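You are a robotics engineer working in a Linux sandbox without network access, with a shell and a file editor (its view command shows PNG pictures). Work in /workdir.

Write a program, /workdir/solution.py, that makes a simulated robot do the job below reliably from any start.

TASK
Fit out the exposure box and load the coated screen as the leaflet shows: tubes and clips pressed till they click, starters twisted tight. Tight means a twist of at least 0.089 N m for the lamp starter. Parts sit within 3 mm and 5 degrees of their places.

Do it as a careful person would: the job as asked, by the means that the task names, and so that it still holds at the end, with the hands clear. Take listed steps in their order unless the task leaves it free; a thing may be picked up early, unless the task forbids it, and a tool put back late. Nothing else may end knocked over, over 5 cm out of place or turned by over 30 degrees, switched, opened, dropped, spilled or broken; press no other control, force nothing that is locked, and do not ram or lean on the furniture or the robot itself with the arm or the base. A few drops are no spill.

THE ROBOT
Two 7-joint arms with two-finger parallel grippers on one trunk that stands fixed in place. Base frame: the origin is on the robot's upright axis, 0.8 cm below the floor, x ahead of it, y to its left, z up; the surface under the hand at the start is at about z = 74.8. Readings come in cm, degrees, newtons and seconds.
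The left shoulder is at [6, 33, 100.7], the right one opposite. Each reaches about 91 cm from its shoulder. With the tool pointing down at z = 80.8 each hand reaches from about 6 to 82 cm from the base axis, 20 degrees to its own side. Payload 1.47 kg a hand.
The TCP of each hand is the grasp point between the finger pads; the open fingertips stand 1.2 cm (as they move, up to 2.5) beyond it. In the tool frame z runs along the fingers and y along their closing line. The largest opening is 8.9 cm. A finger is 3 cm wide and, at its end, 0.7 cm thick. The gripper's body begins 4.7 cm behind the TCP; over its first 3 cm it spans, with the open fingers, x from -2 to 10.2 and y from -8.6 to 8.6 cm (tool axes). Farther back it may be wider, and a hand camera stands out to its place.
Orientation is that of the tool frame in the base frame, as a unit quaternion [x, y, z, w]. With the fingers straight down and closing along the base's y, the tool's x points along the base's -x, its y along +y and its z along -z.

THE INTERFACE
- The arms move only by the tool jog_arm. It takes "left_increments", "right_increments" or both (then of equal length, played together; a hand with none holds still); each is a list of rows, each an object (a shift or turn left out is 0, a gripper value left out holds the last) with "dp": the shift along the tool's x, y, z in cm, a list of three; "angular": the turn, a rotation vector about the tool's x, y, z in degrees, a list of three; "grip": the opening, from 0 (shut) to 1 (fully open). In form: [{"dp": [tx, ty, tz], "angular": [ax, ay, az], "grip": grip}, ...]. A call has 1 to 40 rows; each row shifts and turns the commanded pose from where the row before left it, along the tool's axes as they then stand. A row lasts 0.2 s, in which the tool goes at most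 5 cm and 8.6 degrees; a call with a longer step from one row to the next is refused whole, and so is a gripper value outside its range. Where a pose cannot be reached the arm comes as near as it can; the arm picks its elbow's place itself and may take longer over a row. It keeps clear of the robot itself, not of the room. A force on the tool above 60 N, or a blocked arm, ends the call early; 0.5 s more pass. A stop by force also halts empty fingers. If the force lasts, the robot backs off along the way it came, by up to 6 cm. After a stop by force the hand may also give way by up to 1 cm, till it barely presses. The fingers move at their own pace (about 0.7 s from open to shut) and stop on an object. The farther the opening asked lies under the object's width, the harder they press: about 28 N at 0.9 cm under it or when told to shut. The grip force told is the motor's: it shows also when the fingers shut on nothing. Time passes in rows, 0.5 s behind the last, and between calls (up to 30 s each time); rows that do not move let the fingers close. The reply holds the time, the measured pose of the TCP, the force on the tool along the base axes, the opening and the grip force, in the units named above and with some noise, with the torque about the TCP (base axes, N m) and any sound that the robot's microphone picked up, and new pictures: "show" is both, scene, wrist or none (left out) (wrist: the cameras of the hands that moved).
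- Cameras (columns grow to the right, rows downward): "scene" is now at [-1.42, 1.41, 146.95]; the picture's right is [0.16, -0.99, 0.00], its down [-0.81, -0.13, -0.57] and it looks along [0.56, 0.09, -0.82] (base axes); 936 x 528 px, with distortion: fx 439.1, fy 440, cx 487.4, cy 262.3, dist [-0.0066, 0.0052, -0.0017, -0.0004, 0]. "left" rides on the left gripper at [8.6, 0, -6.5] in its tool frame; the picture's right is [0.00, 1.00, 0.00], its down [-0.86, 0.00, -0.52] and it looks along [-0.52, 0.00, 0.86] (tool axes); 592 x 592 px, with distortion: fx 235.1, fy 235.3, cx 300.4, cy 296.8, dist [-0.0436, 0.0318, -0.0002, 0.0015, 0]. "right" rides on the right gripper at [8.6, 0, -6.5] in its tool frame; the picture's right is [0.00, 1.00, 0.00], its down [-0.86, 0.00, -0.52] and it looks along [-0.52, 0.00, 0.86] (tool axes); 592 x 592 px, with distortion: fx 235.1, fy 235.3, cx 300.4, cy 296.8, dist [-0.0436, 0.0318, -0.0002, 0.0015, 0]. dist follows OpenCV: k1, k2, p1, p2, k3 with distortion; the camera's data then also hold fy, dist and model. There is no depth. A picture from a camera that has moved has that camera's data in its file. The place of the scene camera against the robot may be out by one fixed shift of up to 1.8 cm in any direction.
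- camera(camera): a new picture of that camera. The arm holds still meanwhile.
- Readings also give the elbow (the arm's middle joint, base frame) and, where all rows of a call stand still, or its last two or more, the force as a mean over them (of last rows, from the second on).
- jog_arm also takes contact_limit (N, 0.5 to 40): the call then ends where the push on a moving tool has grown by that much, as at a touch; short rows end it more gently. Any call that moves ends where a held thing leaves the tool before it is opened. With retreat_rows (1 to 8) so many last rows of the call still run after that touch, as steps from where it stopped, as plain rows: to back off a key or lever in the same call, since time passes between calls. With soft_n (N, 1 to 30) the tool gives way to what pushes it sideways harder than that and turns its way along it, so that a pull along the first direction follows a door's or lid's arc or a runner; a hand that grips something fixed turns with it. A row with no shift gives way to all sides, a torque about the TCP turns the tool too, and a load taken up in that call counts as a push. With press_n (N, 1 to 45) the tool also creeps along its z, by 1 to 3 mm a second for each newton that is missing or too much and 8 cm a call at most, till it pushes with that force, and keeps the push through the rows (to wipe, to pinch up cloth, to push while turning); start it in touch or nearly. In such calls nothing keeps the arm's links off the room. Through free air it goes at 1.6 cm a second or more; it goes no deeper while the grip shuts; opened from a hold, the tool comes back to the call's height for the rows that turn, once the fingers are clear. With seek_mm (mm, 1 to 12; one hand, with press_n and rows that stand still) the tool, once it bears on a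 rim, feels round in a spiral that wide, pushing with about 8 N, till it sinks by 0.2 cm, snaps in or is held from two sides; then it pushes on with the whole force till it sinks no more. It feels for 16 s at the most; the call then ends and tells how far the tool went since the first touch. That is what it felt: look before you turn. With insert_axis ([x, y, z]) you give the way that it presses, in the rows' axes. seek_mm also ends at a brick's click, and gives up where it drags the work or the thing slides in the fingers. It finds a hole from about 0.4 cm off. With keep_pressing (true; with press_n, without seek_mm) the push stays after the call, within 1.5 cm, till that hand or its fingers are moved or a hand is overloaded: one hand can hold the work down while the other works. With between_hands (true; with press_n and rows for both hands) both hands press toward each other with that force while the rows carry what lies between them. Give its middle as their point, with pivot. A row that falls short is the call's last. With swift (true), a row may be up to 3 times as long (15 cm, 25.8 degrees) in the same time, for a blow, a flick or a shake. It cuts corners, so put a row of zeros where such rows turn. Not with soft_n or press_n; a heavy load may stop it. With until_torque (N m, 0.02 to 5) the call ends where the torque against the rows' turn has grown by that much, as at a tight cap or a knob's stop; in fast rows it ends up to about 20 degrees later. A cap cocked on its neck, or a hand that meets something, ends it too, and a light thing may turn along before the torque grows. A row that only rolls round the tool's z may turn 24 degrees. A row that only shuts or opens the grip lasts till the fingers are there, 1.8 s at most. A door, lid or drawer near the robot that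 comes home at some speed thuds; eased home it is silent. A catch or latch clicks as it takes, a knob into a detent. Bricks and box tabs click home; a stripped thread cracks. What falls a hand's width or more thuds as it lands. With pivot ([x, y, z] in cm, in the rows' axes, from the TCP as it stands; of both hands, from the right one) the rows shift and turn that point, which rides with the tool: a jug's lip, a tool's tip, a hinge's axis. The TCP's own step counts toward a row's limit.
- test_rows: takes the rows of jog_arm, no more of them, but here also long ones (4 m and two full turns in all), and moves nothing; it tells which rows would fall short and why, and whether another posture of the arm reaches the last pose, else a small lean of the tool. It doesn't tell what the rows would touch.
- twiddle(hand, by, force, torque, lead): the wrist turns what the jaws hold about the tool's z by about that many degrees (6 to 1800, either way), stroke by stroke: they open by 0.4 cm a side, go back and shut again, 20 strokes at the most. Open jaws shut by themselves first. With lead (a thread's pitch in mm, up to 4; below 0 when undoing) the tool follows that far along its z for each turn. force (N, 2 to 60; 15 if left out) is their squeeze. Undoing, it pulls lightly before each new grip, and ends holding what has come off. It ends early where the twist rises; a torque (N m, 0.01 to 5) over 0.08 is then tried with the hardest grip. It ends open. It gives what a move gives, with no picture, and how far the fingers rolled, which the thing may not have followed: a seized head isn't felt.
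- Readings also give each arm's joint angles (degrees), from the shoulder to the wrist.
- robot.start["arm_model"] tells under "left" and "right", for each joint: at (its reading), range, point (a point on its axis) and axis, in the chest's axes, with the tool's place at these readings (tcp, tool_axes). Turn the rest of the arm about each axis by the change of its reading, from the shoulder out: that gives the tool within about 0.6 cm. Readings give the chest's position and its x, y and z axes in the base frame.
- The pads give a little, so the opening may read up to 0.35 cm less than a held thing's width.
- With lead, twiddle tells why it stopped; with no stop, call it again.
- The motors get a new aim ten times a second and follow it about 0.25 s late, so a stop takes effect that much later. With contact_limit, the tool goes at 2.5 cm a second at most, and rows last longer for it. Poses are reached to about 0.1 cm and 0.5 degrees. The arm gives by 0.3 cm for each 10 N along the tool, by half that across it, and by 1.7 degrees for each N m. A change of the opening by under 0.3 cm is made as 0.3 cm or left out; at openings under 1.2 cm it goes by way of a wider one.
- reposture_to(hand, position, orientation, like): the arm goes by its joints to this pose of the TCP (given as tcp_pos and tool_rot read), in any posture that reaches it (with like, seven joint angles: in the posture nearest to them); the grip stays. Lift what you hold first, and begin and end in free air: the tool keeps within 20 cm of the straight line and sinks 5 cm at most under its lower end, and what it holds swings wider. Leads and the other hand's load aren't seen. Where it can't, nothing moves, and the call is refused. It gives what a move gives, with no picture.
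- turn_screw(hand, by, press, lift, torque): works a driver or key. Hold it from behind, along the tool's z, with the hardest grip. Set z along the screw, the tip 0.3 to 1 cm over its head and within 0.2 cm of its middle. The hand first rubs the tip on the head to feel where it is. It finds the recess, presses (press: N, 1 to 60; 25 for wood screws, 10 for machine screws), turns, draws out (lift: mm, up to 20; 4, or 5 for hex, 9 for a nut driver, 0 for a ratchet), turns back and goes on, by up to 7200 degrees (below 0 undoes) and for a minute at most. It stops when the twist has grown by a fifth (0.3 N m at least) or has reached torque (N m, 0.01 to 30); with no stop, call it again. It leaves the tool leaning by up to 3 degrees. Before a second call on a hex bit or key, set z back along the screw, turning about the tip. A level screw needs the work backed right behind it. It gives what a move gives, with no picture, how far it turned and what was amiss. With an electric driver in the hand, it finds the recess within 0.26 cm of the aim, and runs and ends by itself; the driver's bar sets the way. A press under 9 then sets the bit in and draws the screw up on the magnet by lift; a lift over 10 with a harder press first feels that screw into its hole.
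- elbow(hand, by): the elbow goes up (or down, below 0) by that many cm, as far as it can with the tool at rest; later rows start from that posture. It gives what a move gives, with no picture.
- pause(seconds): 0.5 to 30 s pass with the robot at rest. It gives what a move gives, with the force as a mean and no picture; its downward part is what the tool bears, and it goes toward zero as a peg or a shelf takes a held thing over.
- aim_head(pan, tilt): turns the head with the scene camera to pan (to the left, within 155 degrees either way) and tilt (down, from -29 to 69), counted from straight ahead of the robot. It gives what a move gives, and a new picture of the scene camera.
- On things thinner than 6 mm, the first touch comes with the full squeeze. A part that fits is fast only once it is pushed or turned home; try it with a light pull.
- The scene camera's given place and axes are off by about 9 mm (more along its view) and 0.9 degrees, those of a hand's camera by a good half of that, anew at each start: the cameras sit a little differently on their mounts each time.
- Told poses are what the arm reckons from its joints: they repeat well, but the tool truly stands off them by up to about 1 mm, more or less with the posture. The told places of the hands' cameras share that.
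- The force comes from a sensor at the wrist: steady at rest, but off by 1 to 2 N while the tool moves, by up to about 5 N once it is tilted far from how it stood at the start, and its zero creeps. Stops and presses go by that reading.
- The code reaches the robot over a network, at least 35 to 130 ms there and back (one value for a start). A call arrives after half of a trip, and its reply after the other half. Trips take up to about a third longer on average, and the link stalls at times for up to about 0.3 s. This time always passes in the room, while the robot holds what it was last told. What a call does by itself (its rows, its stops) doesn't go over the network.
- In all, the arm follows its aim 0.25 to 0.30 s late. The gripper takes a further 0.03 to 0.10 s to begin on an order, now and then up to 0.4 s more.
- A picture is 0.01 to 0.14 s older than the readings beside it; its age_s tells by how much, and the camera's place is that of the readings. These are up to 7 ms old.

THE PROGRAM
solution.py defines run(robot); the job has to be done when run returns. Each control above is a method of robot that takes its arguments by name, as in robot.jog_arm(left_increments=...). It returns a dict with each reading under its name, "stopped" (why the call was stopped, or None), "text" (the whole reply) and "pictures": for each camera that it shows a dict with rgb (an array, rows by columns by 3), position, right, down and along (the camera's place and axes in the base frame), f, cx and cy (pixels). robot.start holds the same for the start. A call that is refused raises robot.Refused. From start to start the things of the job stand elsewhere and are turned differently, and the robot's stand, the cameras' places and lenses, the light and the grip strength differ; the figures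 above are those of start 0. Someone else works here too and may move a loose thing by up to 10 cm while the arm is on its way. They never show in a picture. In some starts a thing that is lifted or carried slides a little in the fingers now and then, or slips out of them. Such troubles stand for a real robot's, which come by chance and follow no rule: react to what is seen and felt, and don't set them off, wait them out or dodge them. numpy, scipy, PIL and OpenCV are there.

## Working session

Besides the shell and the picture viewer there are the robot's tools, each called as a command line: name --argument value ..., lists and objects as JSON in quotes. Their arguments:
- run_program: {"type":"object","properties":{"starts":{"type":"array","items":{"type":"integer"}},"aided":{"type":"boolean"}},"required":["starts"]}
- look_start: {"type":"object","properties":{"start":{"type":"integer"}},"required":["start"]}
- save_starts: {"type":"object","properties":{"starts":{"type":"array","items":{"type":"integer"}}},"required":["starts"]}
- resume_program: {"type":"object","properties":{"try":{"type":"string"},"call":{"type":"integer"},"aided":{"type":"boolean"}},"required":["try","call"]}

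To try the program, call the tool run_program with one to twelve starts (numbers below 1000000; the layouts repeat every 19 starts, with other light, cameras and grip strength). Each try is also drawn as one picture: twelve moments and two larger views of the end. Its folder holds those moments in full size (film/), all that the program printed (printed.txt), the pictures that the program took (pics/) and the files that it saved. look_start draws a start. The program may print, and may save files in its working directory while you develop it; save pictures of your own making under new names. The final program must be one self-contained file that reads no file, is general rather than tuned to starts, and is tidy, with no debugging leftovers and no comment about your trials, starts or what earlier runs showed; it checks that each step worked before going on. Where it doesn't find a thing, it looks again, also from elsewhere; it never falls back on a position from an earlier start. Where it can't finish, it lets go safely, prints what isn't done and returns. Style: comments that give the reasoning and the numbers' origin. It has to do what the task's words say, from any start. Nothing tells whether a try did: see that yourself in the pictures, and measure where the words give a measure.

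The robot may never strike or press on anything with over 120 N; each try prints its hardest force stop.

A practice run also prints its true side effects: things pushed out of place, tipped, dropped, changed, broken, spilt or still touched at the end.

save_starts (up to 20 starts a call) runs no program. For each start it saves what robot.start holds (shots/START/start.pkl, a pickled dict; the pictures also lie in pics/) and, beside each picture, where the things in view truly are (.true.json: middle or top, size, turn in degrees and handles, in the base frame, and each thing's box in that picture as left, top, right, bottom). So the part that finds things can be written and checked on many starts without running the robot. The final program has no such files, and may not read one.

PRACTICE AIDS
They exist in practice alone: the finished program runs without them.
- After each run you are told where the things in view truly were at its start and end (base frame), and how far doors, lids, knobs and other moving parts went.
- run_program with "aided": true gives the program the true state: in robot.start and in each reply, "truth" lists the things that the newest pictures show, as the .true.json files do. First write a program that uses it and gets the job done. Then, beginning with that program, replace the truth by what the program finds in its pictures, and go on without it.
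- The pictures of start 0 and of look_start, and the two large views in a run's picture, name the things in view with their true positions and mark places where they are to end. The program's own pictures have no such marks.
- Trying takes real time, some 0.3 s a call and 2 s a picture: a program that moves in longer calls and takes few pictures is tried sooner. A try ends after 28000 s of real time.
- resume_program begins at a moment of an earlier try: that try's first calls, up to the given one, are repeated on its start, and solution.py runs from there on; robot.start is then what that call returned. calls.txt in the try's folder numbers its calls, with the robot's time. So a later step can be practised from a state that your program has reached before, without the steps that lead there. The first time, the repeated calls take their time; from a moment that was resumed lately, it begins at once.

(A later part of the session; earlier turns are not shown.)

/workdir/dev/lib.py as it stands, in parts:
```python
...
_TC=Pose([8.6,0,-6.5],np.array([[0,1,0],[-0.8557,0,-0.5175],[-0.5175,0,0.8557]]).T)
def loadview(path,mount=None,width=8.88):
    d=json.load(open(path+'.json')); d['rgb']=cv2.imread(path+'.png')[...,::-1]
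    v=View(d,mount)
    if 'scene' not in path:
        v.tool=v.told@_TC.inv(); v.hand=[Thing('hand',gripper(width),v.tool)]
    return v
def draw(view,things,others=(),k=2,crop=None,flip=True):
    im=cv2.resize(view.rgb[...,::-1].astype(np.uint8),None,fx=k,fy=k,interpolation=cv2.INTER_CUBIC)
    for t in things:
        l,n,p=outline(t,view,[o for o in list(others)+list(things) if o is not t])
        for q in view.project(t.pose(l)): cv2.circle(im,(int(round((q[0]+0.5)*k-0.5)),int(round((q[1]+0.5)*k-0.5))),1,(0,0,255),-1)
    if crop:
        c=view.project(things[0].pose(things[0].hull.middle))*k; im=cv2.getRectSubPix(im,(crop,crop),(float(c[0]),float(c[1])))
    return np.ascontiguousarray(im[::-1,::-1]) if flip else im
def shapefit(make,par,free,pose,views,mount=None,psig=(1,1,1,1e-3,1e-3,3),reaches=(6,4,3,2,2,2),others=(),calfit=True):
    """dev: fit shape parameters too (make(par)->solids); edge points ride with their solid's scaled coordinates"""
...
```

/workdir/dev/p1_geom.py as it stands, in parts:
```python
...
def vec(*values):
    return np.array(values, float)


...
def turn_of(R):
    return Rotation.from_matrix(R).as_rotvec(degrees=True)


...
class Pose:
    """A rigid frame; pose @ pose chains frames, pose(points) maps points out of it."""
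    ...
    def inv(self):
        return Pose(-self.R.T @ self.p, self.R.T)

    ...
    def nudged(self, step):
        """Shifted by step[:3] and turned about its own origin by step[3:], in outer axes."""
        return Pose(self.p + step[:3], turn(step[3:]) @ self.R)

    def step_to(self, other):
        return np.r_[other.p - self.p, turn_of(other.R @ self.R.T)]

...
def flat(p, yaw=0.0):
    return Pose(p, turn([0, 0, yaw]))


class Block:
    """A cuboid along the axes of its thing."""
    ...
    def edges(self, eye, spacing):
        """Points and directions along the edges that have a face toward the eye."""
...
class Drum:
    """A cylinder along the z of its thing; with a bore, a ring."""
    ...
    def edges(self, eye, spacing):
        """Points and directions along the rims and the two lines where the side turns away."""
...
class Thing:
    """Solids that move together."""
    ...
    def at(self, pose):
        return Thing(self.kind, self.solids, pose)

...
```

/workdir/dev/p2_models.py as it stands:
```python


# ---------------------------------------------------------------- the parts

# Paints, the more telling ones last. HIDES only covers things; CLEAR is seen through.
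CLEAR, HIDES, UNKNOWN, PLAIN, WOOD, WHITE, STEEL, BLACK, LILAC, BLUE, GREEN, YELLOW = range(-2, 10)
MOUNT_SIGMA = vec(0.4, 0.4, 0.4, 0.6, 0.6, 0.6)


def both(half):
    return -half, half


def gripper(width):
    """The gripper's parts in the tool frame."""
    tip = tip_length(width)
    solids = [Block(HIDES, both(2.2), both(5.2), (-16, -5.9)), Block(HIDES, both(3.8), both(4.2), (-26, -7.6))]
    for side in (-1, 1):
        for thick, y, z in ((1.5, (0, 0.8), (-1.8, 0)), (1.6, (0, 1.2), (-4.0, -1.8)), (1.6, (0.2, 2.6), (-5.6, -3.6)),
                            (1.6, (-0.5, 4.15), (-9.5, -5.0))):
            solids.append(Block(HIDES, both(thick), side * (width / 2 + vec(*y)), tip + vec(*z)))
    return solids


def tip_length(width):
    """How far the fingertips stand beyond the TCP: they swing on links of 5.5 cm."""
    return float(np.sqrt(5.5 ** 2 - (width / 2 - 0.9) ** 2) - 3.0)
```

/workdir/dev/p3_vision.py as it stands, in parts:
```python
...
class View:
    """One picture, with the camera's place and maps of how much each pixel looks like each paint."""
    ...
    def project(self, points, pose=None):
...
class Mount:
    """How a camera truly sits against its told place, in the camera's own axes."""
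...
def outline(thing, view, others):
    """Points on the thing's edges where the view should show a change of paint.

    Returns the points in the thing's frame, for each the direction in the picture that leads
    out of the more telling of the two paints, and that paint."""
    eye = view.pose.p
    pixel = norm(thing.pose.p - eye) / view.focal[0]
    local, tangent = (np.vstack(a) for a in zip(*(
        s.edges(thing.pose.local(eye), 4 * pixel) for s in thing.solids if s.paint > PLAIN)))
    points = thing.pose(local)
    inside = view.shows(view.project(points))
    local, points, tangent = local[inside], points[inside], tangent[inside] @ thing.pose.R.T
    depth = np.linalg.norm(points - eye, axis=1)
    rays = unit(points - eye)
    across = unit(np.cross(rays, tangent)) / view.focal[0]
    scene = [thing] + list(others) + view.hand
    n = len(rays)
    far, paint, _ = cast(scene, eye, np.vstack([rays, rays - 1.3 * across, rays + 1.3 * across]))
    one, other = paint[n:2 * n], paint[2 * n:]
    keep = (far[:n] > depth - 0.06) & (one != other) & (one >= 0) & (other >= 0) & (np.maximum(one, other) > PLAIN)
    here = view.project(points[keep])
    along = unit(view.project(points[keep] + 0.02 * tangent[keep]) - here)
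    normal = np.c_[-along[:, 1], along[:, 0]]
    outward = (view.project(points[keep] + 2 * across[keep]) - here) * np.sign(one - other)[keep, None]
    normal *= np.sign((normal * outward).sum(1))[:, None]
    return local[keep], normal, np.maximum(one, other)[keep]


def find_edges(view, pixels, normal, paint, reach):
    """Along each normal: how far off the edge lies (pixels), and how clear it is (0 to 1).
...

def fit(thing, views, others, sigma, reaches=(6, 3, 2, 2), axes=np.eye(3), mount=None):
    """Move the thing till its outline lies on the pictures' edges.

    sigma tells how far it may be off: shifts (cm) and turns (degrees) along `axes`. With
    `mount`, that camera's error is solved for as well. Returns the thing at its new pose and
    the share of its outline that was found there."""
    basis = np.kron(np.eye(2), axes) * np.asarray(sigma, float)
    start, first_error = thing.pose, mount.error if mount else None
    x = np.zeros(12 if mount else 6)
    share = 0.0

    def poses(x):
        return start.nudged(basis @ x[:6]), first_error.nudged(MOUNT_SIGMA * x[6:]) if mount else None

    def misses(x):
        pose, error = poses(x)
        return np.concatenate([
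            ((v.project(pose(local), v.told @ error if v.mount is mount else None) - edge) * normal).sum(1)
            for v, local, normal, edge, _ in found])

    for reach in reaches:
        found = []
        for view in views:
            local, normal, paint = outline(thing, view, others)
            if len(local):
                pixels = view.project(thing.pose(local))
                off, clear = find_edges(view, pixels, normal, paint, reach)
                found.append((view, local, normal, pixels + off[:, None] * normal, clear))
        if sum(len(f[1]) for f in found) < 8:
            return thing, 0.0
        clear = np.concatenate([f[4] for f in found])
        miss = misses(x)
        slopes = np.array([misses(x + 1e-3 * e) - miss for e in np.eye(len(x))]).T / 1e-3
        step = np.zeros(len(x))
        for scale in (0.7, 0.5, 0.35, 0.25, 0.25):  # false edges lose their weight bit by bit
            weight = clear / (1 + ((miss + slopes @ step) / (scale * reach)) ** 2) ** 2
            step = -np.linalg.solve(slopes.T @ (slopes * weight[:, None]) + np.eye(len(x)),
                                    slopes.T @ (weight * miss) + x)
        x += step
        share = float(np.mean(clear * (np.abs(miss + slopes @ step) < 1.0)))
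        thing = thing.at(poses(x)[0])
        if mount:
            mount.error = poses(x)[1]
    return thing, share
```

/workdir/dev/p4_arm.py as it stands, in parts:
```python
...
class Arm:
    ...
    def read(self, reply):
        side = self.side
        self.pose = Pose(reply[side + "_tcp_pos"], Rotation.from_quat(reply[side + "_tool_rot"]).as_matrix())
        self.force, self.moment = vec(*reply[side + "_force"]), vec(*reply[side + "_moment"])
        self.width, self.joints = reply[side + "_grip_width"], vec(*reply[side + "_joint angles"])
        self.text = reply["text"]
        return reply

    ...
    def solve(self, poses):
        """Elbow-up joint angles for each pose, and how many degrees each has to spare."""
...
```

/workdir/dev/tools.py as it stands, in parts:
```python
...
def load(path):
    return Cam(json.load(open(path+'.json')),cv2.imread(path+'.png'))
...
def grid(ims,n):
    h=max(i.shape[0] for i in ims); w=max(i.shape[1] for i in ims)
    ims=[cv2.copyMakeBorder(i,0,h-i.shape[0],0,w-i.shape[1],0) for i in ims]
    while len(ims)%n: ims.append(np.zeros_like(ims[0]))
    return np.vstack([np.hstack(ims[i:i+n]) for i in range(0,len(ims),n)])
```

```bash
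cd /workdir; grep -v '^[a-z_ ]*:' runs/004_start0/printed.txt | cut -c1-420 | head -60; ls runs/004_start0/pics | grep png | tr '\n' ' '
```

```text
head pan, tilt: [9.1, 55.6]
[-83.7 -24.7  -2.5 122.2  -0.7  82.6   4.3] [-84.1 -24.8  -2.1 122.3  -0.8  82.4   4.1]
{'stopped': None, 'text': 'left hand would fall short: row 2 (row 2: the arm is stretched; short by 32.9 cm and 0.0 degrees; no clear posture reaches the last pose from here)', 'left hand would fall short': 'row 2 (row 2: the arm is stretched; short by 32.9 cm and 0.0 degrees; no clear posture reaches the last pose from here)', 'pictures': {}}
l [ 41.05  19.48 100.8 ] err [-0.3  -0.1  -0.43  0.29  0.3  -0.55] q [  -9.  -22.   26.  130.   10.   70. -143.] ik [  21.  -20.    0.  130.    0.   70. -134.] None
l [ 47.    16.02 100.8 ] err [ 0.06  0.03  0.09 -0.09  0.24  0.15] q [-17.  -8.  38. 117.   5.  70. -67.] ik [ 23.  -6.   0. 117.   0.  69. -63.] None
l [ 52.29  20.43 100.8 ] err [ 0.    0.03 -0.03 -0.14 -0.21  0.26] q [-21.   0.  36. 110.  -0.  70.   0.] ik [ 15.   1.   0. 109.   0.  70.  -0.] None
l [ 49.96  26.9  100.8 ] err [-0.02  0.06 -0.01 -0.1  -0.05 -0.02] q [-31.  -8.  37. 117.   5.  69.  58.] ik [  8.  -6.   0. 117.   0.  69.  63.] None
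l [ 43.08  26.93 100.8 ] err [ 0.03 -0.06 -0.06  0.3  -0.16 -0.07] q [-38. -27.  40. 129.  17.  72. 119.] ik [  9. -20.   0. 130.   0.  70. 134.] None
l [43.65 26.11 90.8 ] err [-0.09 -0.05  0.03 -0.25  0.52 -0.33] q [-39. -18.  47. 139.  16.  55. 122.] ik [ 10. -12.   0. 140.   0.  52. 135.] None
l [50.61 24.85 90.8 ] err [ 0.02  0.1   0.03  0.29 -0.15  0.23] q [-32.   1.  42. 126.  -1.  53.  46.] ik [ 10.   1.   0. 126.   0.  53.  45.] None
l [49.35 17.89 90.8 ] err [ 0.03 -0.06  0.04 -0.15 -0.05  0.03] q [-26.   3.  46. 125.  -2.  53. -34.] ik [ 19.   2.   0. 125.   0.  53. -36.] None
l [42.39 19.15 90.8 ] err [-0.02  0.06  0.03 -0.11 -0.03 -0.24] q [ -21.  -15.   40.  139.   12.   53. -134.] ik [  21.  -11.    0.  139.    0.   52. -124.] None
again [0.03 0.02 0.04 0.   0.   0.23]
again [-0.01  0.01  0.    0.03 -0.11  0.23]
again [-0.02  0.02  0.    0.03 -0.11 -0.35]
l [34.92 58.01 95.  ] err [-0.09 -0.04  0.01  0.01  0.32  0.12] q [ -53.  -16.   12.  136.    3.   60. -138.] ik [ -41.  -16.    0.  136.    0.   60. -135.] None
l [40.29 62.62 95.  ] err [-0.01 -0.07  0.08 -0.23  0.01 -0.02] q [-57.  -2.  16. 122.   1.  60. -46.] ik [-41.  -2.   0. 122.   0.  60. -45.] None
l [35.68 67.99 95.  ] err [ 0.07  0.04 -0.03  0.4  -0.1   0.2 ] q [-60.  -1.  11. 121.   0.  60.  36.] ik [-50.  -1.   0. 121.   0.  60.  36.] None
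l [30.31 63.38 95.  ] err [-0.01 -0.01 -0.04  0.    0.   -0.02] q [-64. -15.  12. 135.   3.  60. 121.] ik [-51. -14.   0. 135.   0.  60. 124.] None
l [34.92 58.01 85.  ] err [-0.08 -0.03 -0.09  0.17  0.16 -0.29] q [ -34.   -6.   -7.  145.   -1.   41. -134.] ik [ -41.   -6.    0.  145.    0.   41. -135.] None
l [40.29 62.62 85.  ] err [ 0.05 -0.02 -0.01 -0.58 -0.21 -0.02] q [-32.   7.  -9. 130.   2.  44. -47.] ik [-41.   6.   0. 130.   0.  43. -45.] None
l [35.68 67.99 85.  ] err [-0.06  0.03  0.04  0.23 -0.25  0.04] q [-31.   8. -19. 129.   4.  43.  33.] ik [-50.   7.   0. 129.   0.  44.  36.] None
l [30.31 63.38 85.  ] err [ 0.07 -0.05  0.01  0.35  0.22  0.09] q [-29.  -5. -22. 143.  -3.  41. 127.] ik [-51.  -5.   0. 143.   0.  41. 124.] None
l [56.08 55.38 95.  ] err [-0.01  0.11 -0.05 -0.29  0.22 -0.27] q [ -29.   16.    6.   99.   -2.   65. -136.] ik [ -24.   16.    0.  100.    0.   64. -137.] None
l [62.62 58.08 95.  ] err [-0.05 -0.02  0.11 -0.13 -0.09  0.42] q [-19.  30.  -6.  78.   4.  72. -48.] ik [-24.  30.   0.  78.  -0.  71. -46.] None
l [59.92 64.62 95.  ] err [ 0.05  0.04 -0.09 -0.03 -0.16 -0.43] q [-15.  34. -22.  76.  12.  73.  30.] ik [-30.  32.   0.  76.  -0.  72.  37.] None
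l [53.38 61.92 95.  ] err [-0.02  0.01  0.09  0.2  -0.16  0.42] q [  2.  21. -39.  98.  14.  66. 117.] ik [-31.  17.   0.  98.  -0.  65. 126.] None
l [56.08 55.38 87.  ] err [-0.01 -0.09  0.02  0.13  0.22 -0.53] q [ -27.   21.    3.  106.   -2.   53. -136.] ik [ -24.   21.    0.  106.   -0.   53. -137.] None
l [62.62 58.08 87.  ] err [-0.05  0.05 -0.03  0.02  0.11  0.31] q [-14.  35. -13.  86.   8.  61. -51.] ik [-24.  34.   0.  86.  -0.  60. -46.] None
l [59.92 64.62 87.  ] err [ 0.03  0.03 -0.04 -0.19 -0.13 -0.11] q [ -9.  39. -29.  83.  20.  63.  25.] ik [-30.  35.   0.  84.  -0.  61.  37.] None
l [53.38 61.92 87.  ] err [-0.02  0.    0.   -0.16 -0.2  -0.03] q [ 11.  32. -50. 104.  28.  58. 107.] ik [-31.  22.   0. 105.  -0.  53. 126.] None
l [ 40.  60. 105.] err [ 0.02 -0.05  0.    0.33  0.08  0.11] q [ 16. -14. -48. 113. -11.  77.  -2.] ik [-38.  -9.   0. 113.   0.  76. -11.] None
l [  7.99  67.99 108.  ] err [ 0.    0.08 -0.05 -0.08 -0.08 -0.32] q [-22. -40. -45. 120. -27.  91.  30.] ik [-87. -25.   0. 122.   0.  83.   3.] None
r [ 41.54   8.77 100.8 ] err [-0.11  0.06 -0.05  0.16  0.01 -0.06] q [ -0.  25.  62.  92. -22.  77. 151.] ik [ 50.  14.   0.  93.   0.  73. 136.] None
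r [ 46.92  13.06 100.8 ] err [ 0.02 -0.06  0.01  0.02  0.11  0.39] q [ 11.  44.  65.  68. -39.  89.  84.] ik [48. 29.  0. 70.  0. 80. 65.] None
r [ 44.72  19.58 100.8 ] err [-0.05 -0.   -0.02 -0.2  -0.1  -0.24] q [ 27.  55.  67.  49. -50.  98.  18.] ik [54. 41.  0. 52.  0. 87.  0.] None
r [ 37.84  19.75 100.8 ] err [ 0.12  0.02 -0.06 -0.01 -0.26  0.06] q [ 18.  54.  81.  67. -54.  96. -40.] ik [ 59.  29.   0.  70.   0.  80. -65.] None
r [ 35.33  13.34 100.8 ] err [-0.11  0.    0.09  0.    0.    0.15] q [  -0.   58.   98.   88.  -58.   98. -101.] ik [  58.   14.    0.   93.    0.   73. -136.] None
r [36.3  13.58 90.8 ] err [-0.12  0.    0.   -0.01  0.11 -0.19] q [ -2.  65.  92.  97. -65.  89. -99.] ik [  57.   19.    0.  102.    0.   59. -137.] None
r [39.98 19.61 90.8 ] err [ 0.16 -0.01 -0.01 -0.04  0.32  0.02] q [ 14.  61.  77.  76. -58.  86. -18.] ik [ 57.  34.   0.  80.   0.  66. -46.] None
r [46.02 15.93 90.8 ] err [-0.09  0.06 -0.01  0.01 -0.11 -0.07] q [ 11.  54.  66.  75. -49.  80.  62.] ik [51. 35.  0. 78.  0. 67. 37.] None
r [42.34  9.89 90.8 ] err [ 0.01 -0.11 -0.05 -0.12 -0.34  0.18] q [  1.  34.  60.  99. -33.  66. 147.] ik [ 50.  21.   0. 100.   0.  59. 126.] None
r [ 40.21 -17.67  95.  ] err [ 0.03  0.07 -0.04  0.28  0.19 -0.14] q [-34. -28.  52. 136.  25.  65. 114.] ik [ 24. -17.   0. 137.   0.  60. 135.] None
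r [ 46.67 -14.79  95.  ] err [ 0.09 -0.09 -0.06 -0.32  0.18  0.34] q [-25.  -5.  48. 123.   4.  60.  42.] ik [ 24.  -3.   0. 124.   0.  60.  45.] None
r [43.79 -8.33 95.  ] err [-0.04  0.07  0.1   0.17 -0.44 -0.39] q [-14.  -4.  46. 123.   3.  60. -38.] ik [ 33.  -2.   0. 123.   0.  60. -36.] None
r [ 37.33 -11.21  95.  ] err [ 0.02  0.02 -0.02 -0.05  0.36  0.34] q [  -4.  -19.   36.  136.   13.   61. -135.] ik [  35.  -16.    0.  136.    0.   60. -124.] None
r [ 40.21 -17.67  86.  ] err [-0.05 -0.12 -0.12  0.06 -0.09 -0.65] q [-57. -43.  78. 142.  50.  61.  98.] ik [ 24.  -9.   0. 146.   0.  43. 135.] None
r [ 46.67 -14.79  86.  ] err [ 0.   -0.02 -0.01 -0.09  0.13  0.34] q [-79. -21. 101. 130.  28.  50.  24.] ik [ 24.   4.   0. 131.   0.  45.  45.] None
r [43.79 -8.33 86.  ] err [-0.09  0.14  0.06 -0.09 -0.06  0.18] q [-86. -11. 118. 130.  13.  46. -46.] ik [ 33.   5.   0. 130.   0.  45. -36.] None
r [ 37.33 -11.21  86.  ] err [ 0.03  0.    0.    0.2  -0.15  0.09] q [ -84.   15.  119.  144.  -18.   45. -110.] ik [  35.   -7.    0.  144.    0.   43. -124.] None
r [ 57.24 -21.17  89.  ] err [ 0.01 -0.22  0.05  0.05  0.16 -0.44] q [-105.  -41.  105.  108.   44.   67.  108.] ik [ 13.  15.   0. 111.   0.  54. 137.] None
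r [ 64.17 -19.76  89.  ] err [-0.03  0.02  0.1  -0.14 -0.08  0.4 ] q [-128.  -40.  128.   90.   33.   67.   26.] ik [13. 28.  0. 92.  0. 60. 46.] None
r [ 62.76 -12.83  89.  ] err [-0.02 -0.04 -0.01 -0.1  -0.05 -0.19] q [-132.  -35.  143.   89.   22.   64.  -50.] ik [ 20.  29.   0.  90.   0.  61. -37.] None
r [ 55.83 -14.24  89.  ] err [ 0.1   0.1  -0.08  0.33 -0.1  -0.21] q [-133.  -19.  151.  109.   11.   55. -133.] ik [  21.   16.    0.  109.    0.   54. -126.] None
r [ 45.  -5. 100.] err [ 0.02  0.01  0.05 -0.11  0.11  0.11] q [-95.  -2. 130. 110.   1.  69.  35.] ik [ 36.   1.   0. 110.   0.  69.  36.] None
l [ 45.  22. 104.] err [ 0.15  0.04 -0.01 -0.01  0.15 -0.07] q [ 17. -14. -24. 129.  45.  77.  67.] ik [-10. -13.   0. 129.  50.  81.  64.] None
8.9 8.88
4.45 4.41
2.2 2.19
r [ 45.  -5. 100.] err [-0.03 -0.03  0.02 -0.16  0.   -0.16] q [-86.  -2. 121. 110.   1.  69. 125.] ik [ 36.   1.   0. 110.   0.  69. 126.] None
000_left.png 000_right.png 000_scene.png 004_scene.png 008_left.png 010_left.png 013_left.png 015_left.png 018_left.png 020_left.png 022_left.png 025_left.png 027_left.png 033_left.png 036_left.png 038_left.png 041_left.png 044_left.png 046_left.png 049_left.png 051_left.png 054_left.png 056_left.png 059_left.png 061_left.png 064_left.png 066_left.png 069_left.png 071_left.png 078_right.png 080_right.png 083_right.png 085_right.png 087_right.png 089_right.png 092_right.png 094_right.png 096_right.png 099_right.png 101_right.png 103_right.png 106_right.png 108_right.png 111_right.png 113_right.png 115_right.png 118_right.png 120_right.png 122_right.png 125_right.png 130_left.png 132_left.png 134_left.png 136_left.png 138_left.png 
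```

```bash
cd /workdir; cat > /tmp/m.py <<'EOF'
import sys; sys.path.insert(0,'dev')
from lib import *
D='runs/004_start0/pics/'
P=dict(L=17.5,W=14,H=6.7,il=15.8,iw=11.0,fl=1.6,led=6.3,sx=12.2,sy=6.2,sr=1.45,sh=1.0,hx1=8.2,hx2=-14.2,ht=0.4,hw=1.1,hh=2.6,stx=11,sty=13.1,sr2=0.35,sth=7.8,rl=17,rw=12.2)
def make(q):
    s=[Block(PLAIN,both(q['il']),both(q['iw']),(0,q['fl']))]
    for k in (-1,1):
        s+=[Block(BLUE,both(q['L']),(k*q['rw'],k*q['W']),(0,q['H'])),Block(BLUE,(k*q['rl'],k*q['L']),both(q['rw']),(0,q['H']))]
        s+=[Block(BLUE,both(q['rl']),(k*q['iw'],k*q['rw']),(q['fl'],q['led'])),Block(BLUE,(k*q['il'],k*q['rl']),both(q['iw']),(q['fl'],q['led']))]
        for j in (-1,1): s.append(Drum(WHITE,q['sr2'],(q['H'],q['sth']),(j*q['stx'],k*q['sty'])))
    for k in (-1,0,1):
        s.append(Drum(BLACK,q['sr'],(q['fl'],q['fl']+q['sh']),(q['sx'],k*q['sy'])))
        for x in (q['hx1'],q['hx2']): s.append(Block(HIDES,(x-q['ht'],x+q['ht']),(k*q['sy']-q['hw'],k*q['sy']+q['hw']),(q['fl'],q['fl']+q['hh'])))
    return s
cal={}
for side,ids in (('left',(8,10,13,15,18,20,22,25,27)),('right',(78,80,83,85,87,89,92,94,96))):
    m=Mount(); V=[loadview(D+f'{i:03d}_{side}',m) for i in ids]
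    th=Thing('b',make(P),flat([46.5,22,74.8],-6))
    th,sh=fit(th,V,[],(1,1,1,.01,.01,2),(14,10,6,4,3,2,2),mount=m)
    print(side,th.pose.p,'%.2f'%th.pose.yaw,'%.2f'%sh,m.error.p,turn_of(m.error.R))
    for v in V:
        t2,s2=fit(th,[v],[],(1,1,1,.01,.01,2),(3,2,2)); print('   ',th.pose.step_to(t2.pose)[[0,1,2,5]],'%.2f'%s2)
    for sub in ((0,1,2,3,4),(5,6,7,8),(0,2,4),(0,2,4,6,7)):
        m2=Mount(); V2=[loadview(D+f'{ids[i]:03d}_{side}',m2) for i in sub]
        t2,s2=fit(th.at(flat([46.5,22,74.8],-6)),V2,[],(1,1,1,.01,.01,2),(14,10,6,4,3,2,2),mount=m2); print(sub,t2.pose.p,m2.error.p,turn_of(m2.error.R))
    cal[side]=(m.error.p,m.error.R,th.pose.p,th.pose.R)
    par,pose=shapefit(make,P,['il','iw','fl','led','sx','sy','sr','sh','stx','sty','sr2','sth','L','W'],th.pose,V,m,reaches=(2,2),psig=(1,1,1,1e-3,1e-3,1))
pickle.dump(cal,open('tmp/cal4.pkl','wb'))
EOF
time python3 /tmp/m.py; python3 -c "
import sys; sys.path.insert(0,'dev')
from lib import *
D='runs/004_start0/pics/'
ims=[cv2.imread(D+f'{i}_left.png')[::-1,::-1][0:400,130:470] for i in (130,132,134,136,138)]
cv2.imwrite('tmp/a.png',np.vstack([np.hstack(ims),cv2.copyMakeBorder(cv2.imread(D+'004_scene.png'),0,0,0,1700-936,0)]))"
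```

```text
left [46.55 22.1  74.73] -5.55 0.82 [-0.36  0.1   0.43] [ 0.19  0.72 -0.72]
    [ 0.01 -0.03 -0.01 -0.03] 0.78
    [-0.02  0.    0.02 -0.09] 0.92
    [ 0.01 -0.04  0.09  0.06] 0.84
    [-0.01 -0.   -0.01 -0.05] 0.87
    [-0.01 -0.02 -0.05 -0.02] 0.85
    [-0.    0.01 -0.02  0.03] 0.79
    [ 0.   -0.02 -0.03 -0.  ] 0.83
    [0.02 0.   0.05 0.09] 0.86
    [0.01 0.04 0.06 0.08] 0.74
(0, 1, 2, 3, 4) [46.55 22.09 74.99] [-0.08  0.22  0.2 ] [ 0.16  0.19 -0.04]
(5, 6, 7, 8) [46.56 22.1  75.04] [-0.14  0.25  0.16] [0.17 0.23 0.1 ]
(0, 2, 4) [46.56 22.07 75.06] [-0.08  0.16  0.15] [0.01 0.19 0.09]
(0, 2, 4, 6, 7) [46.57 22.07 75.02] [-0.07  0.2   0.18] [0.1  0.16 0.2 ]
n 4434 med|res| 0.18 pose [46.55 22.1  72.94] yaw -4.77 [-0. -0.  1.] cal [-0.5  -0.81  2.03] [ 0.21  1.05 -1.42]
{'il': 15.79, 'iw': 10.98, 'fl': 1.57, 'led': 6.08, 'sx': 12.19, 'sy': 6.2, 'sr': 1.44, 'sh': 1.02, 'stx': 11.01, 'sty': 13.08, 'sr2': 0.32, 'sth': 7.74, 'L': 17.46, 'W': 13.96}
right [46.51 22.11 74.93] -6.14 0.81 [ 0.43 -0.34 -0.42] [-0.21 -0.01 -0.32]
    [0.01 0.07 0.   0.03] 0.88
    [-0.02  0.06 -0.01  0.06] 0.84
    [ 0.05 -0.03 -0.02 -0.1 ] 0.88
    [-0.02  0.   -0.04  0.01] 0.84
    [-0.1   0.04 -0.05 -0.  ] 0.89
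    [-0.02 -0.02 -0.03 -0.08] 0.75
    [ 0.   -0.01  0.01  0.04] 0.80
    [ 0.03 -0.04 -0.03  0.08] 0.84
    [0.02 0.04 0.01 0.06] 0.78
(0, 1, 2, 3, 4) [46.51 22.13 74.83] [ 0.45 -0.44 -0.36] [-0.27 -0.03 -0.24]
(5, 6, 7, 8) [46.51 22.1  74.83] [ 0.43 -0.39 -0.32] [-0.21 -0.01 -0.37]
(0, 2, 4) [46.53 22.09 74.81] [ 0.33 -0.39 -0.31] [-0.22  0.05 -0.15]
(0, 2, 4, 6, 7) [46.58 22.05 74.88] [ 0.57 -0.36 -0.38] [-0.24 -0.34  0.11]
n 2548 med|res| 0.23 pose [46.14 22.38 81.69] yaw -3.38 [-0. -0.  1.] cal [-0.28  3.08 -6.22] [-0.29  1.4  -2.67]
{'il': 15.84, 'iw': 10.99, 'fl': 1.57, 'led': 6.09, 'sx': 12.24, 'sy': 6.19, 'sr': 1.44, 'sh': 1.08, 'stx': 11.03, 'sty': 13.12, 'sr2': 0.31, 'sth': 7.73, 'L': 17.51, 'W': 13.97}
real	0m13.424s
user	0m15.779s
sys	0m0.331s
```

View /workdir/tmp/a.png

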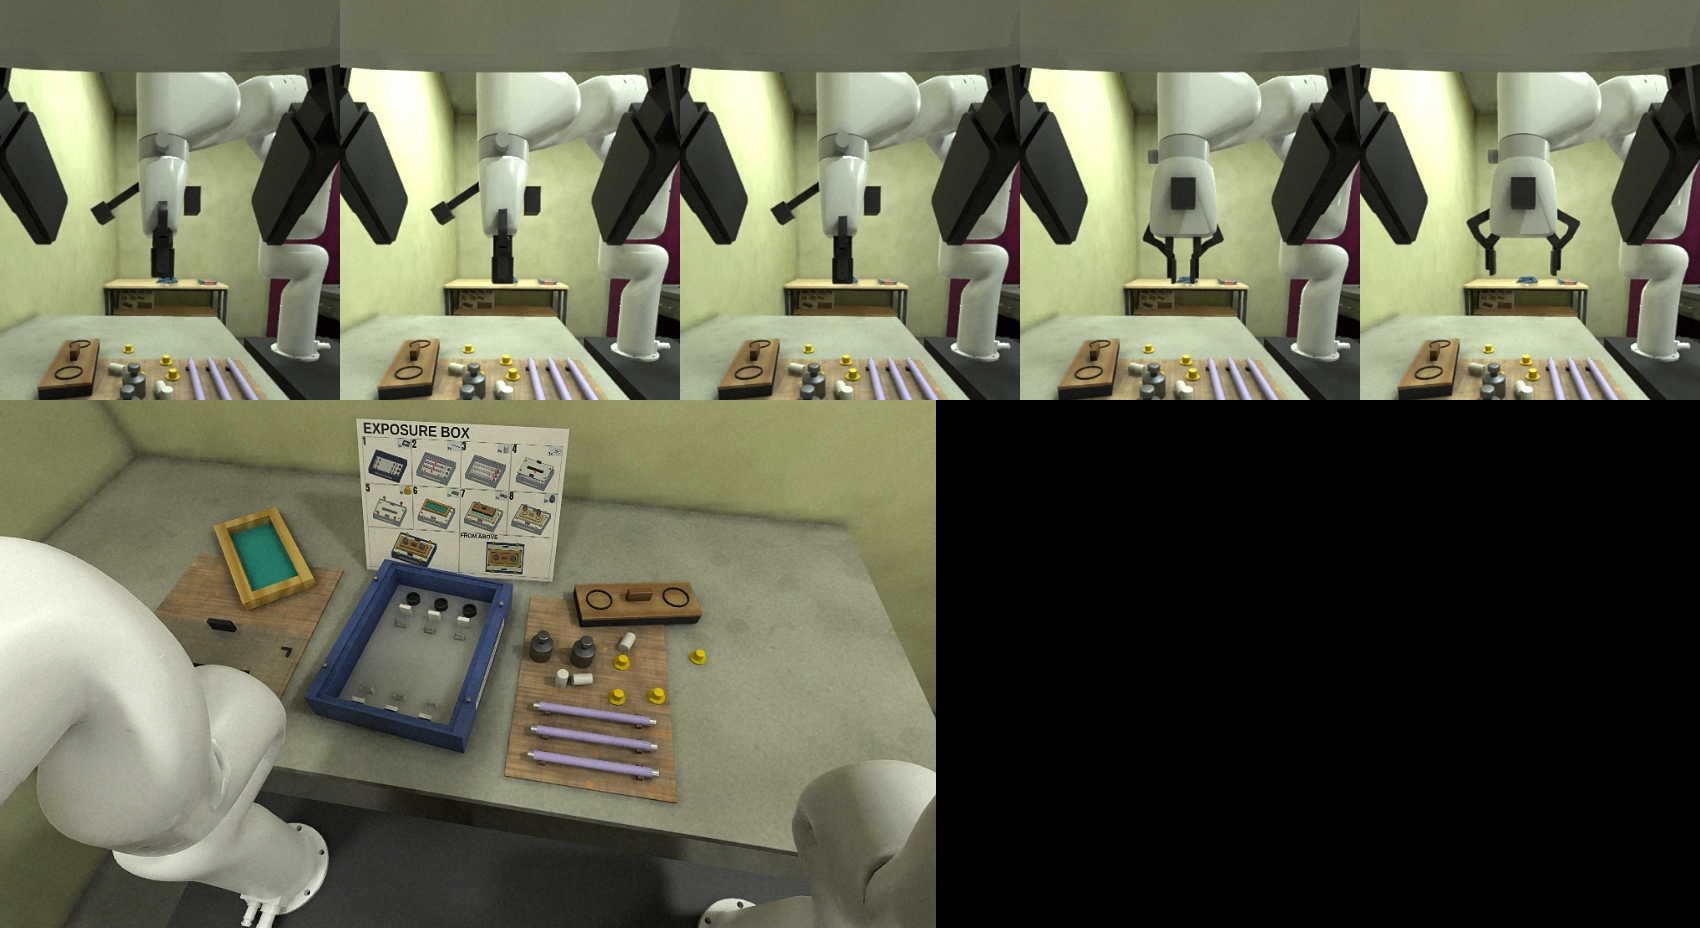

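```bash
cd /workdir
python3 -c "
import sys; sys.path.insert(0,'dev')
from lib import *
im=cv2.imread('runs/004_start0/pics/020_left.png'); im=(255*(im/255.)**0.55).astype(np.uint8)
out=[]
for x0 in (90,370):
    c=cv2.resize(im[335:505,x0:x0+140],None,fx=5,fy=5,interpolation=cv2.INTER_CUBIC)
    for k in range(0,170,10):
        cv2.putText(c,str(x0+k),(k*5-8,12),0,0.35,(0,0,255)); cv2.line(c,(k*5+2,14),(k*5+2,24),(0,0,255)); cv2.putText(c,str(335+k),(0,k*5),0,0.35,(0,0,255)); cv2.line(c,(0,k*5+2),(30,k*5+2),(0,0,255))
    out.append(c)
im=cv2.imread('runs/004_start0/pics/136_left.png')[::-1,::-1]; im2=cv2.imread('runs/004_start0/pics/134_left.png')[::-1,::-1]
out.append(np.vstack([cv2.resize(im[205:290,255:345],None,fx=5,fy=5,interpolation=cv2.INTER_CUBIC),cv2.resize(im2[205:290,255:345],None,fx=5,fy=5,interpolation=cv2.INTER_CUBIC)]))
cv2.imwrite('tmp/a.png',np.hstack(out))"
```

```text
(no output)
```

View /workdir/tmp/a.png

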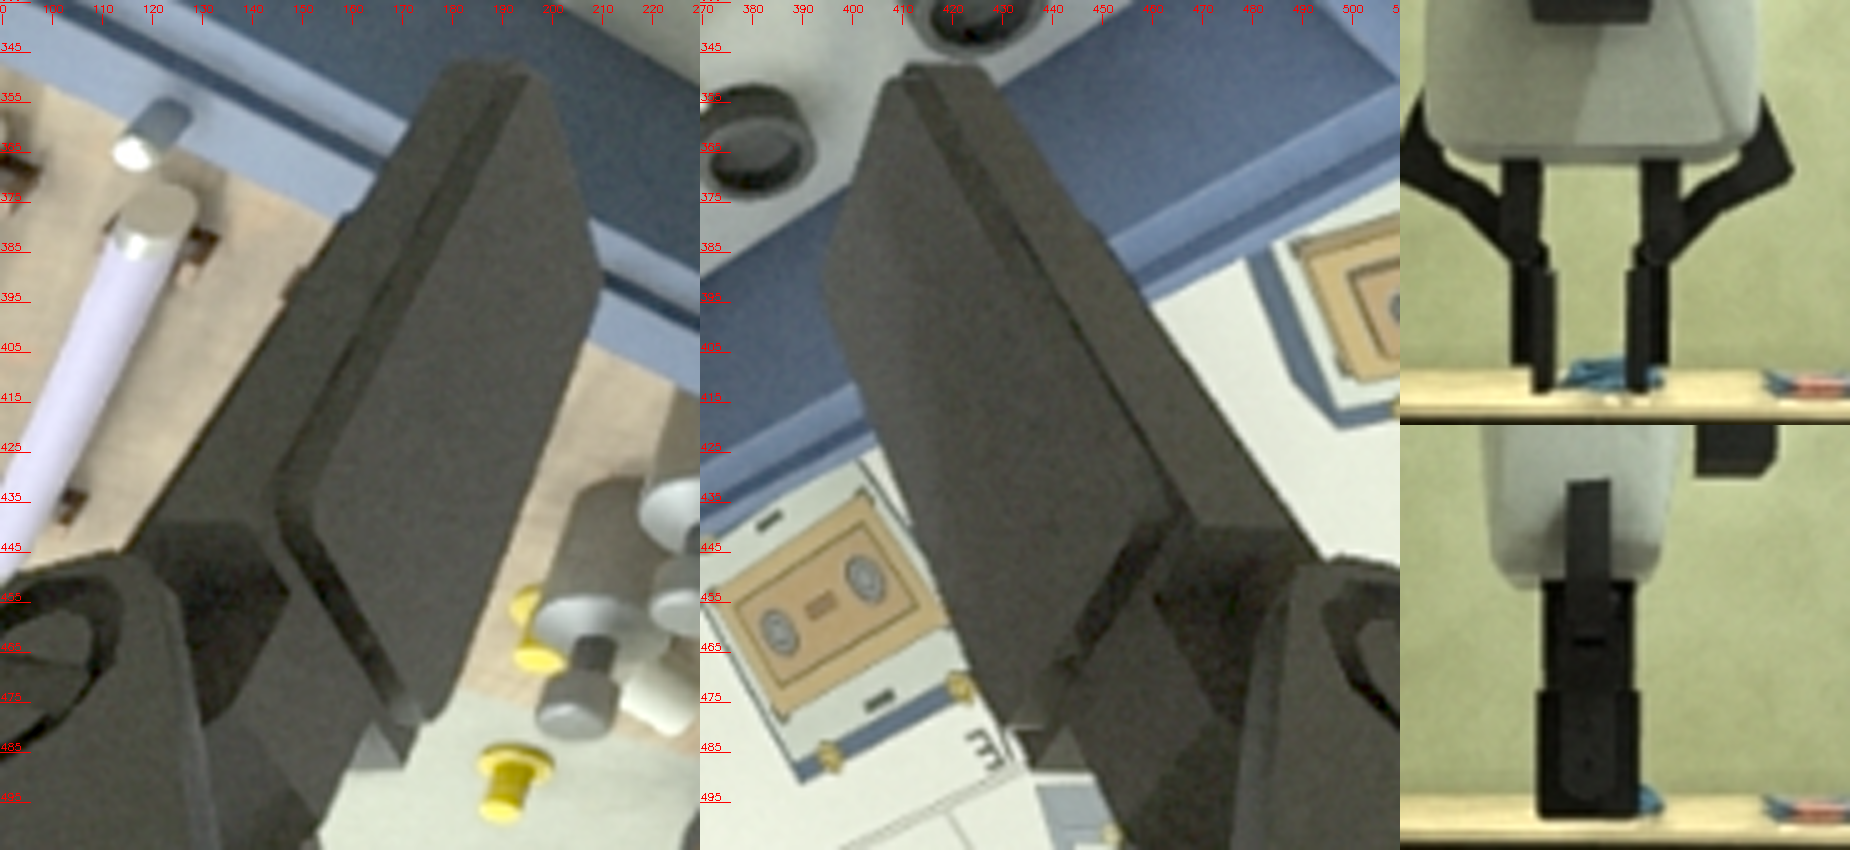

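```bash
cd /workdir; python3 - <<'EOF'
import re
s=open('dev/p2_models.py').read()
a=s.index('def gripper'); b=s.index('def tip_length')
s=s[:a]+'''def gripper(width):
    """The gripper's parts in the tool frame. The pads show sharply in the hand's own camera."""
    tip = tip_length(width)
    solids = [Block(HIDES, both(2.2), both(5.2), (-16, -5.0))]
    for side in (-1, 1):
        for paint, half, y, z in ((BLACK, 1.55, (0, 0.7), (-3.8, 0)), (HIDES, 1.3, (0.7, 1.3), (-3.9, -0.8)),
                                  (HIDES, 1.55, (0.2, 1.6), (-5.0, -3.7)), (HIDES, 1.6, (0.2, 2.1), (-7.5, -3.9)),
                                  (HIDES, 0.8, (1.0, 4.15), (-9.5, -4.4))):
            solids.append(Block(paint, both(half), side * (width / 2 + vec(*y)), tip + vec(*z)))
    return solids


'''+s[b:]
open('dev/p2_models.py','w').write(s)
s=open('dev/p3_vision.py').read()
a=s.index('def fit(')
s=s[:a]+'''def fit(thing, views, others, sigma, reaches=(6, 3, 2, 2), axes=np.eye(3), mount=None):
    """Move the thing till its outline lies on the pictures' edges.

    sigma tells how far it may be off: shifts (cm) and turns (degrees) along `axes`. With
    `mount`, that camera's error is solved for as well, from the thing and the finger pads.
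    Returns the thing at its new pose and the share of its outline that was found there."""
    basis = np.kron(np.eye(2), axes) * np.asarray(sigma, float)
    start, first_error = thing.pose, mount.error if mount else None
    x = np.zeros(12 if mount else 6)
    share = 0.0

    def poses(x):
        return start.nudged(basis @ x[:6]), first_error.nudged(MOUNT_SIGMA * x[6:]) if mount else None

    def misses(x):
        pose, error = poses(x)
        return np.concatenate([
            ((v.project((fixed or pose)(local), v.told @ error if v.mount is mount else None) - edge) * normal).sum(1)
            for v, fixed, local, normal, edge, _ in found])

    for reach in reaches:
        found = []
        for view in views:
            for seen in [thing] + (view.hand if view.mount is mount else []):
                local, normal, paint = outline(seen, view, others if seen is thing else [])
                if len(local):
                    pixels = view.project(seen.pose(local))
                    off, clear = find_edges(view, pixels, normal, paint, reach)
                    fixed = None if seen is thing else seen.pose
                    found.append((view, fixed, local, normal, pixels + off[:, None] * normal, clear))
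        if sum(len(f[2]) for f in found) < 8:
            return thing, 0.0
        clear = np.concatenate([f[5] for f in found])
        miss = misses(x)
        slopes = np.array([misses(x + 1e-3 * e) - miss for e in np.eye(len(x))]).T / 1e-3
        step = np.zeros(len(x))
        for scale in (0.7, 0.5, 0.35, 0.25, 0.25):  # false edges lose their weight bit by bit
            weight = clear / (1 + ((miss + slopes @ step) / (scale * reach)) ** 2) ** 2
            step = -np.linalg.solve(slopes.T @ (slopes * weight[:, None]) + np.eye(len(x)),
                                    slopes.T @ (weight * miss) + x)
        x += step
        share = float(np.mean(clear * (np.abs(miss + slopes @ step) < 1.0)))
        thing = thing.at(poses(x)[0])
        if mount:
            mount.error = poses(x)[1]
    return thing, share
'''
s=s.replace("scene = [thing] + list(others) + view.hand","scene = [thing] + [t for t in [*others, *view.hand] if t is not thing]")
open('dev/p3_vision.py','w').write(s)
EOF
cat > /tmp/f.py <<'EOF'
import sys; sys.path.insert(0,'dev')
from lib import *
import lib
# nominal mount
E=[];ims=[]
for s in range(19):
    st=pickle.load(open(f'shots/{s}/start.pkl','rb'))
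    for side in ('left','right'):
        tool=Pose(st[side+'_tcp_pos'],Rotation.from_quat(st[side+'_tool_rot']).as_matrix())
        m=Mount(); v=View(st['pictures'][side],m); rel=tool.inv()@v.told
        v.hand=[Thing('hand',gripper(8.88),v.told@lib._TC.inv())]
        t,sh=fit(v.hand[0].at(v.hand[0].pose),[v],[],[1e-4]*6,(24,16,10,6,4,2,2),mount=m)
        e=lib._TC@m.error
        E.append(np.r_[rel.p,rel.R[:,2],lib._TC.step_to(e),sh])
        if s in(0,2,14) and side=='right': ims.append(draw(v,v.hand,k=2.5,flip=False)[800:1300,250:1250])
E=np.array(E); np.set_printoptions(precision=3); print(E[:,:6].mean(0)); print(E[:,6:].mean(0),'\n',E[:,6:].std(0)); print(E[:,-1].round(2))
cv2.imwrite('tmp/a.png',grid(ims,2))
EOF
time python3 /tmp/f.py
```

```text
[ 8.61  -0.011 -6.482 -0.517  0.     0.856]
[-0.053  0.009  0.183 -0.168  0.112  0.049  0.773] 
 [0.451 0.319 0.469 0.401 0.145 0.354 0.067]
[0.78 0.79 0.78 0.83 0.71 0.74 0.85 0.79 0.8  0.8  0.8  0.8  0.81 0.78 0.82 0.76 0.83 0.75 0.78 0.78 0.79 0.82 0.76 0.76 0.82 0.77 0.85 0.75 0.62 0.78 0.69 0.87 0.48 0.73 0.79 0.81 0.73 0.8 ]
real	0m3.566s
user	0m3.497s
sys	0m0.157s
```

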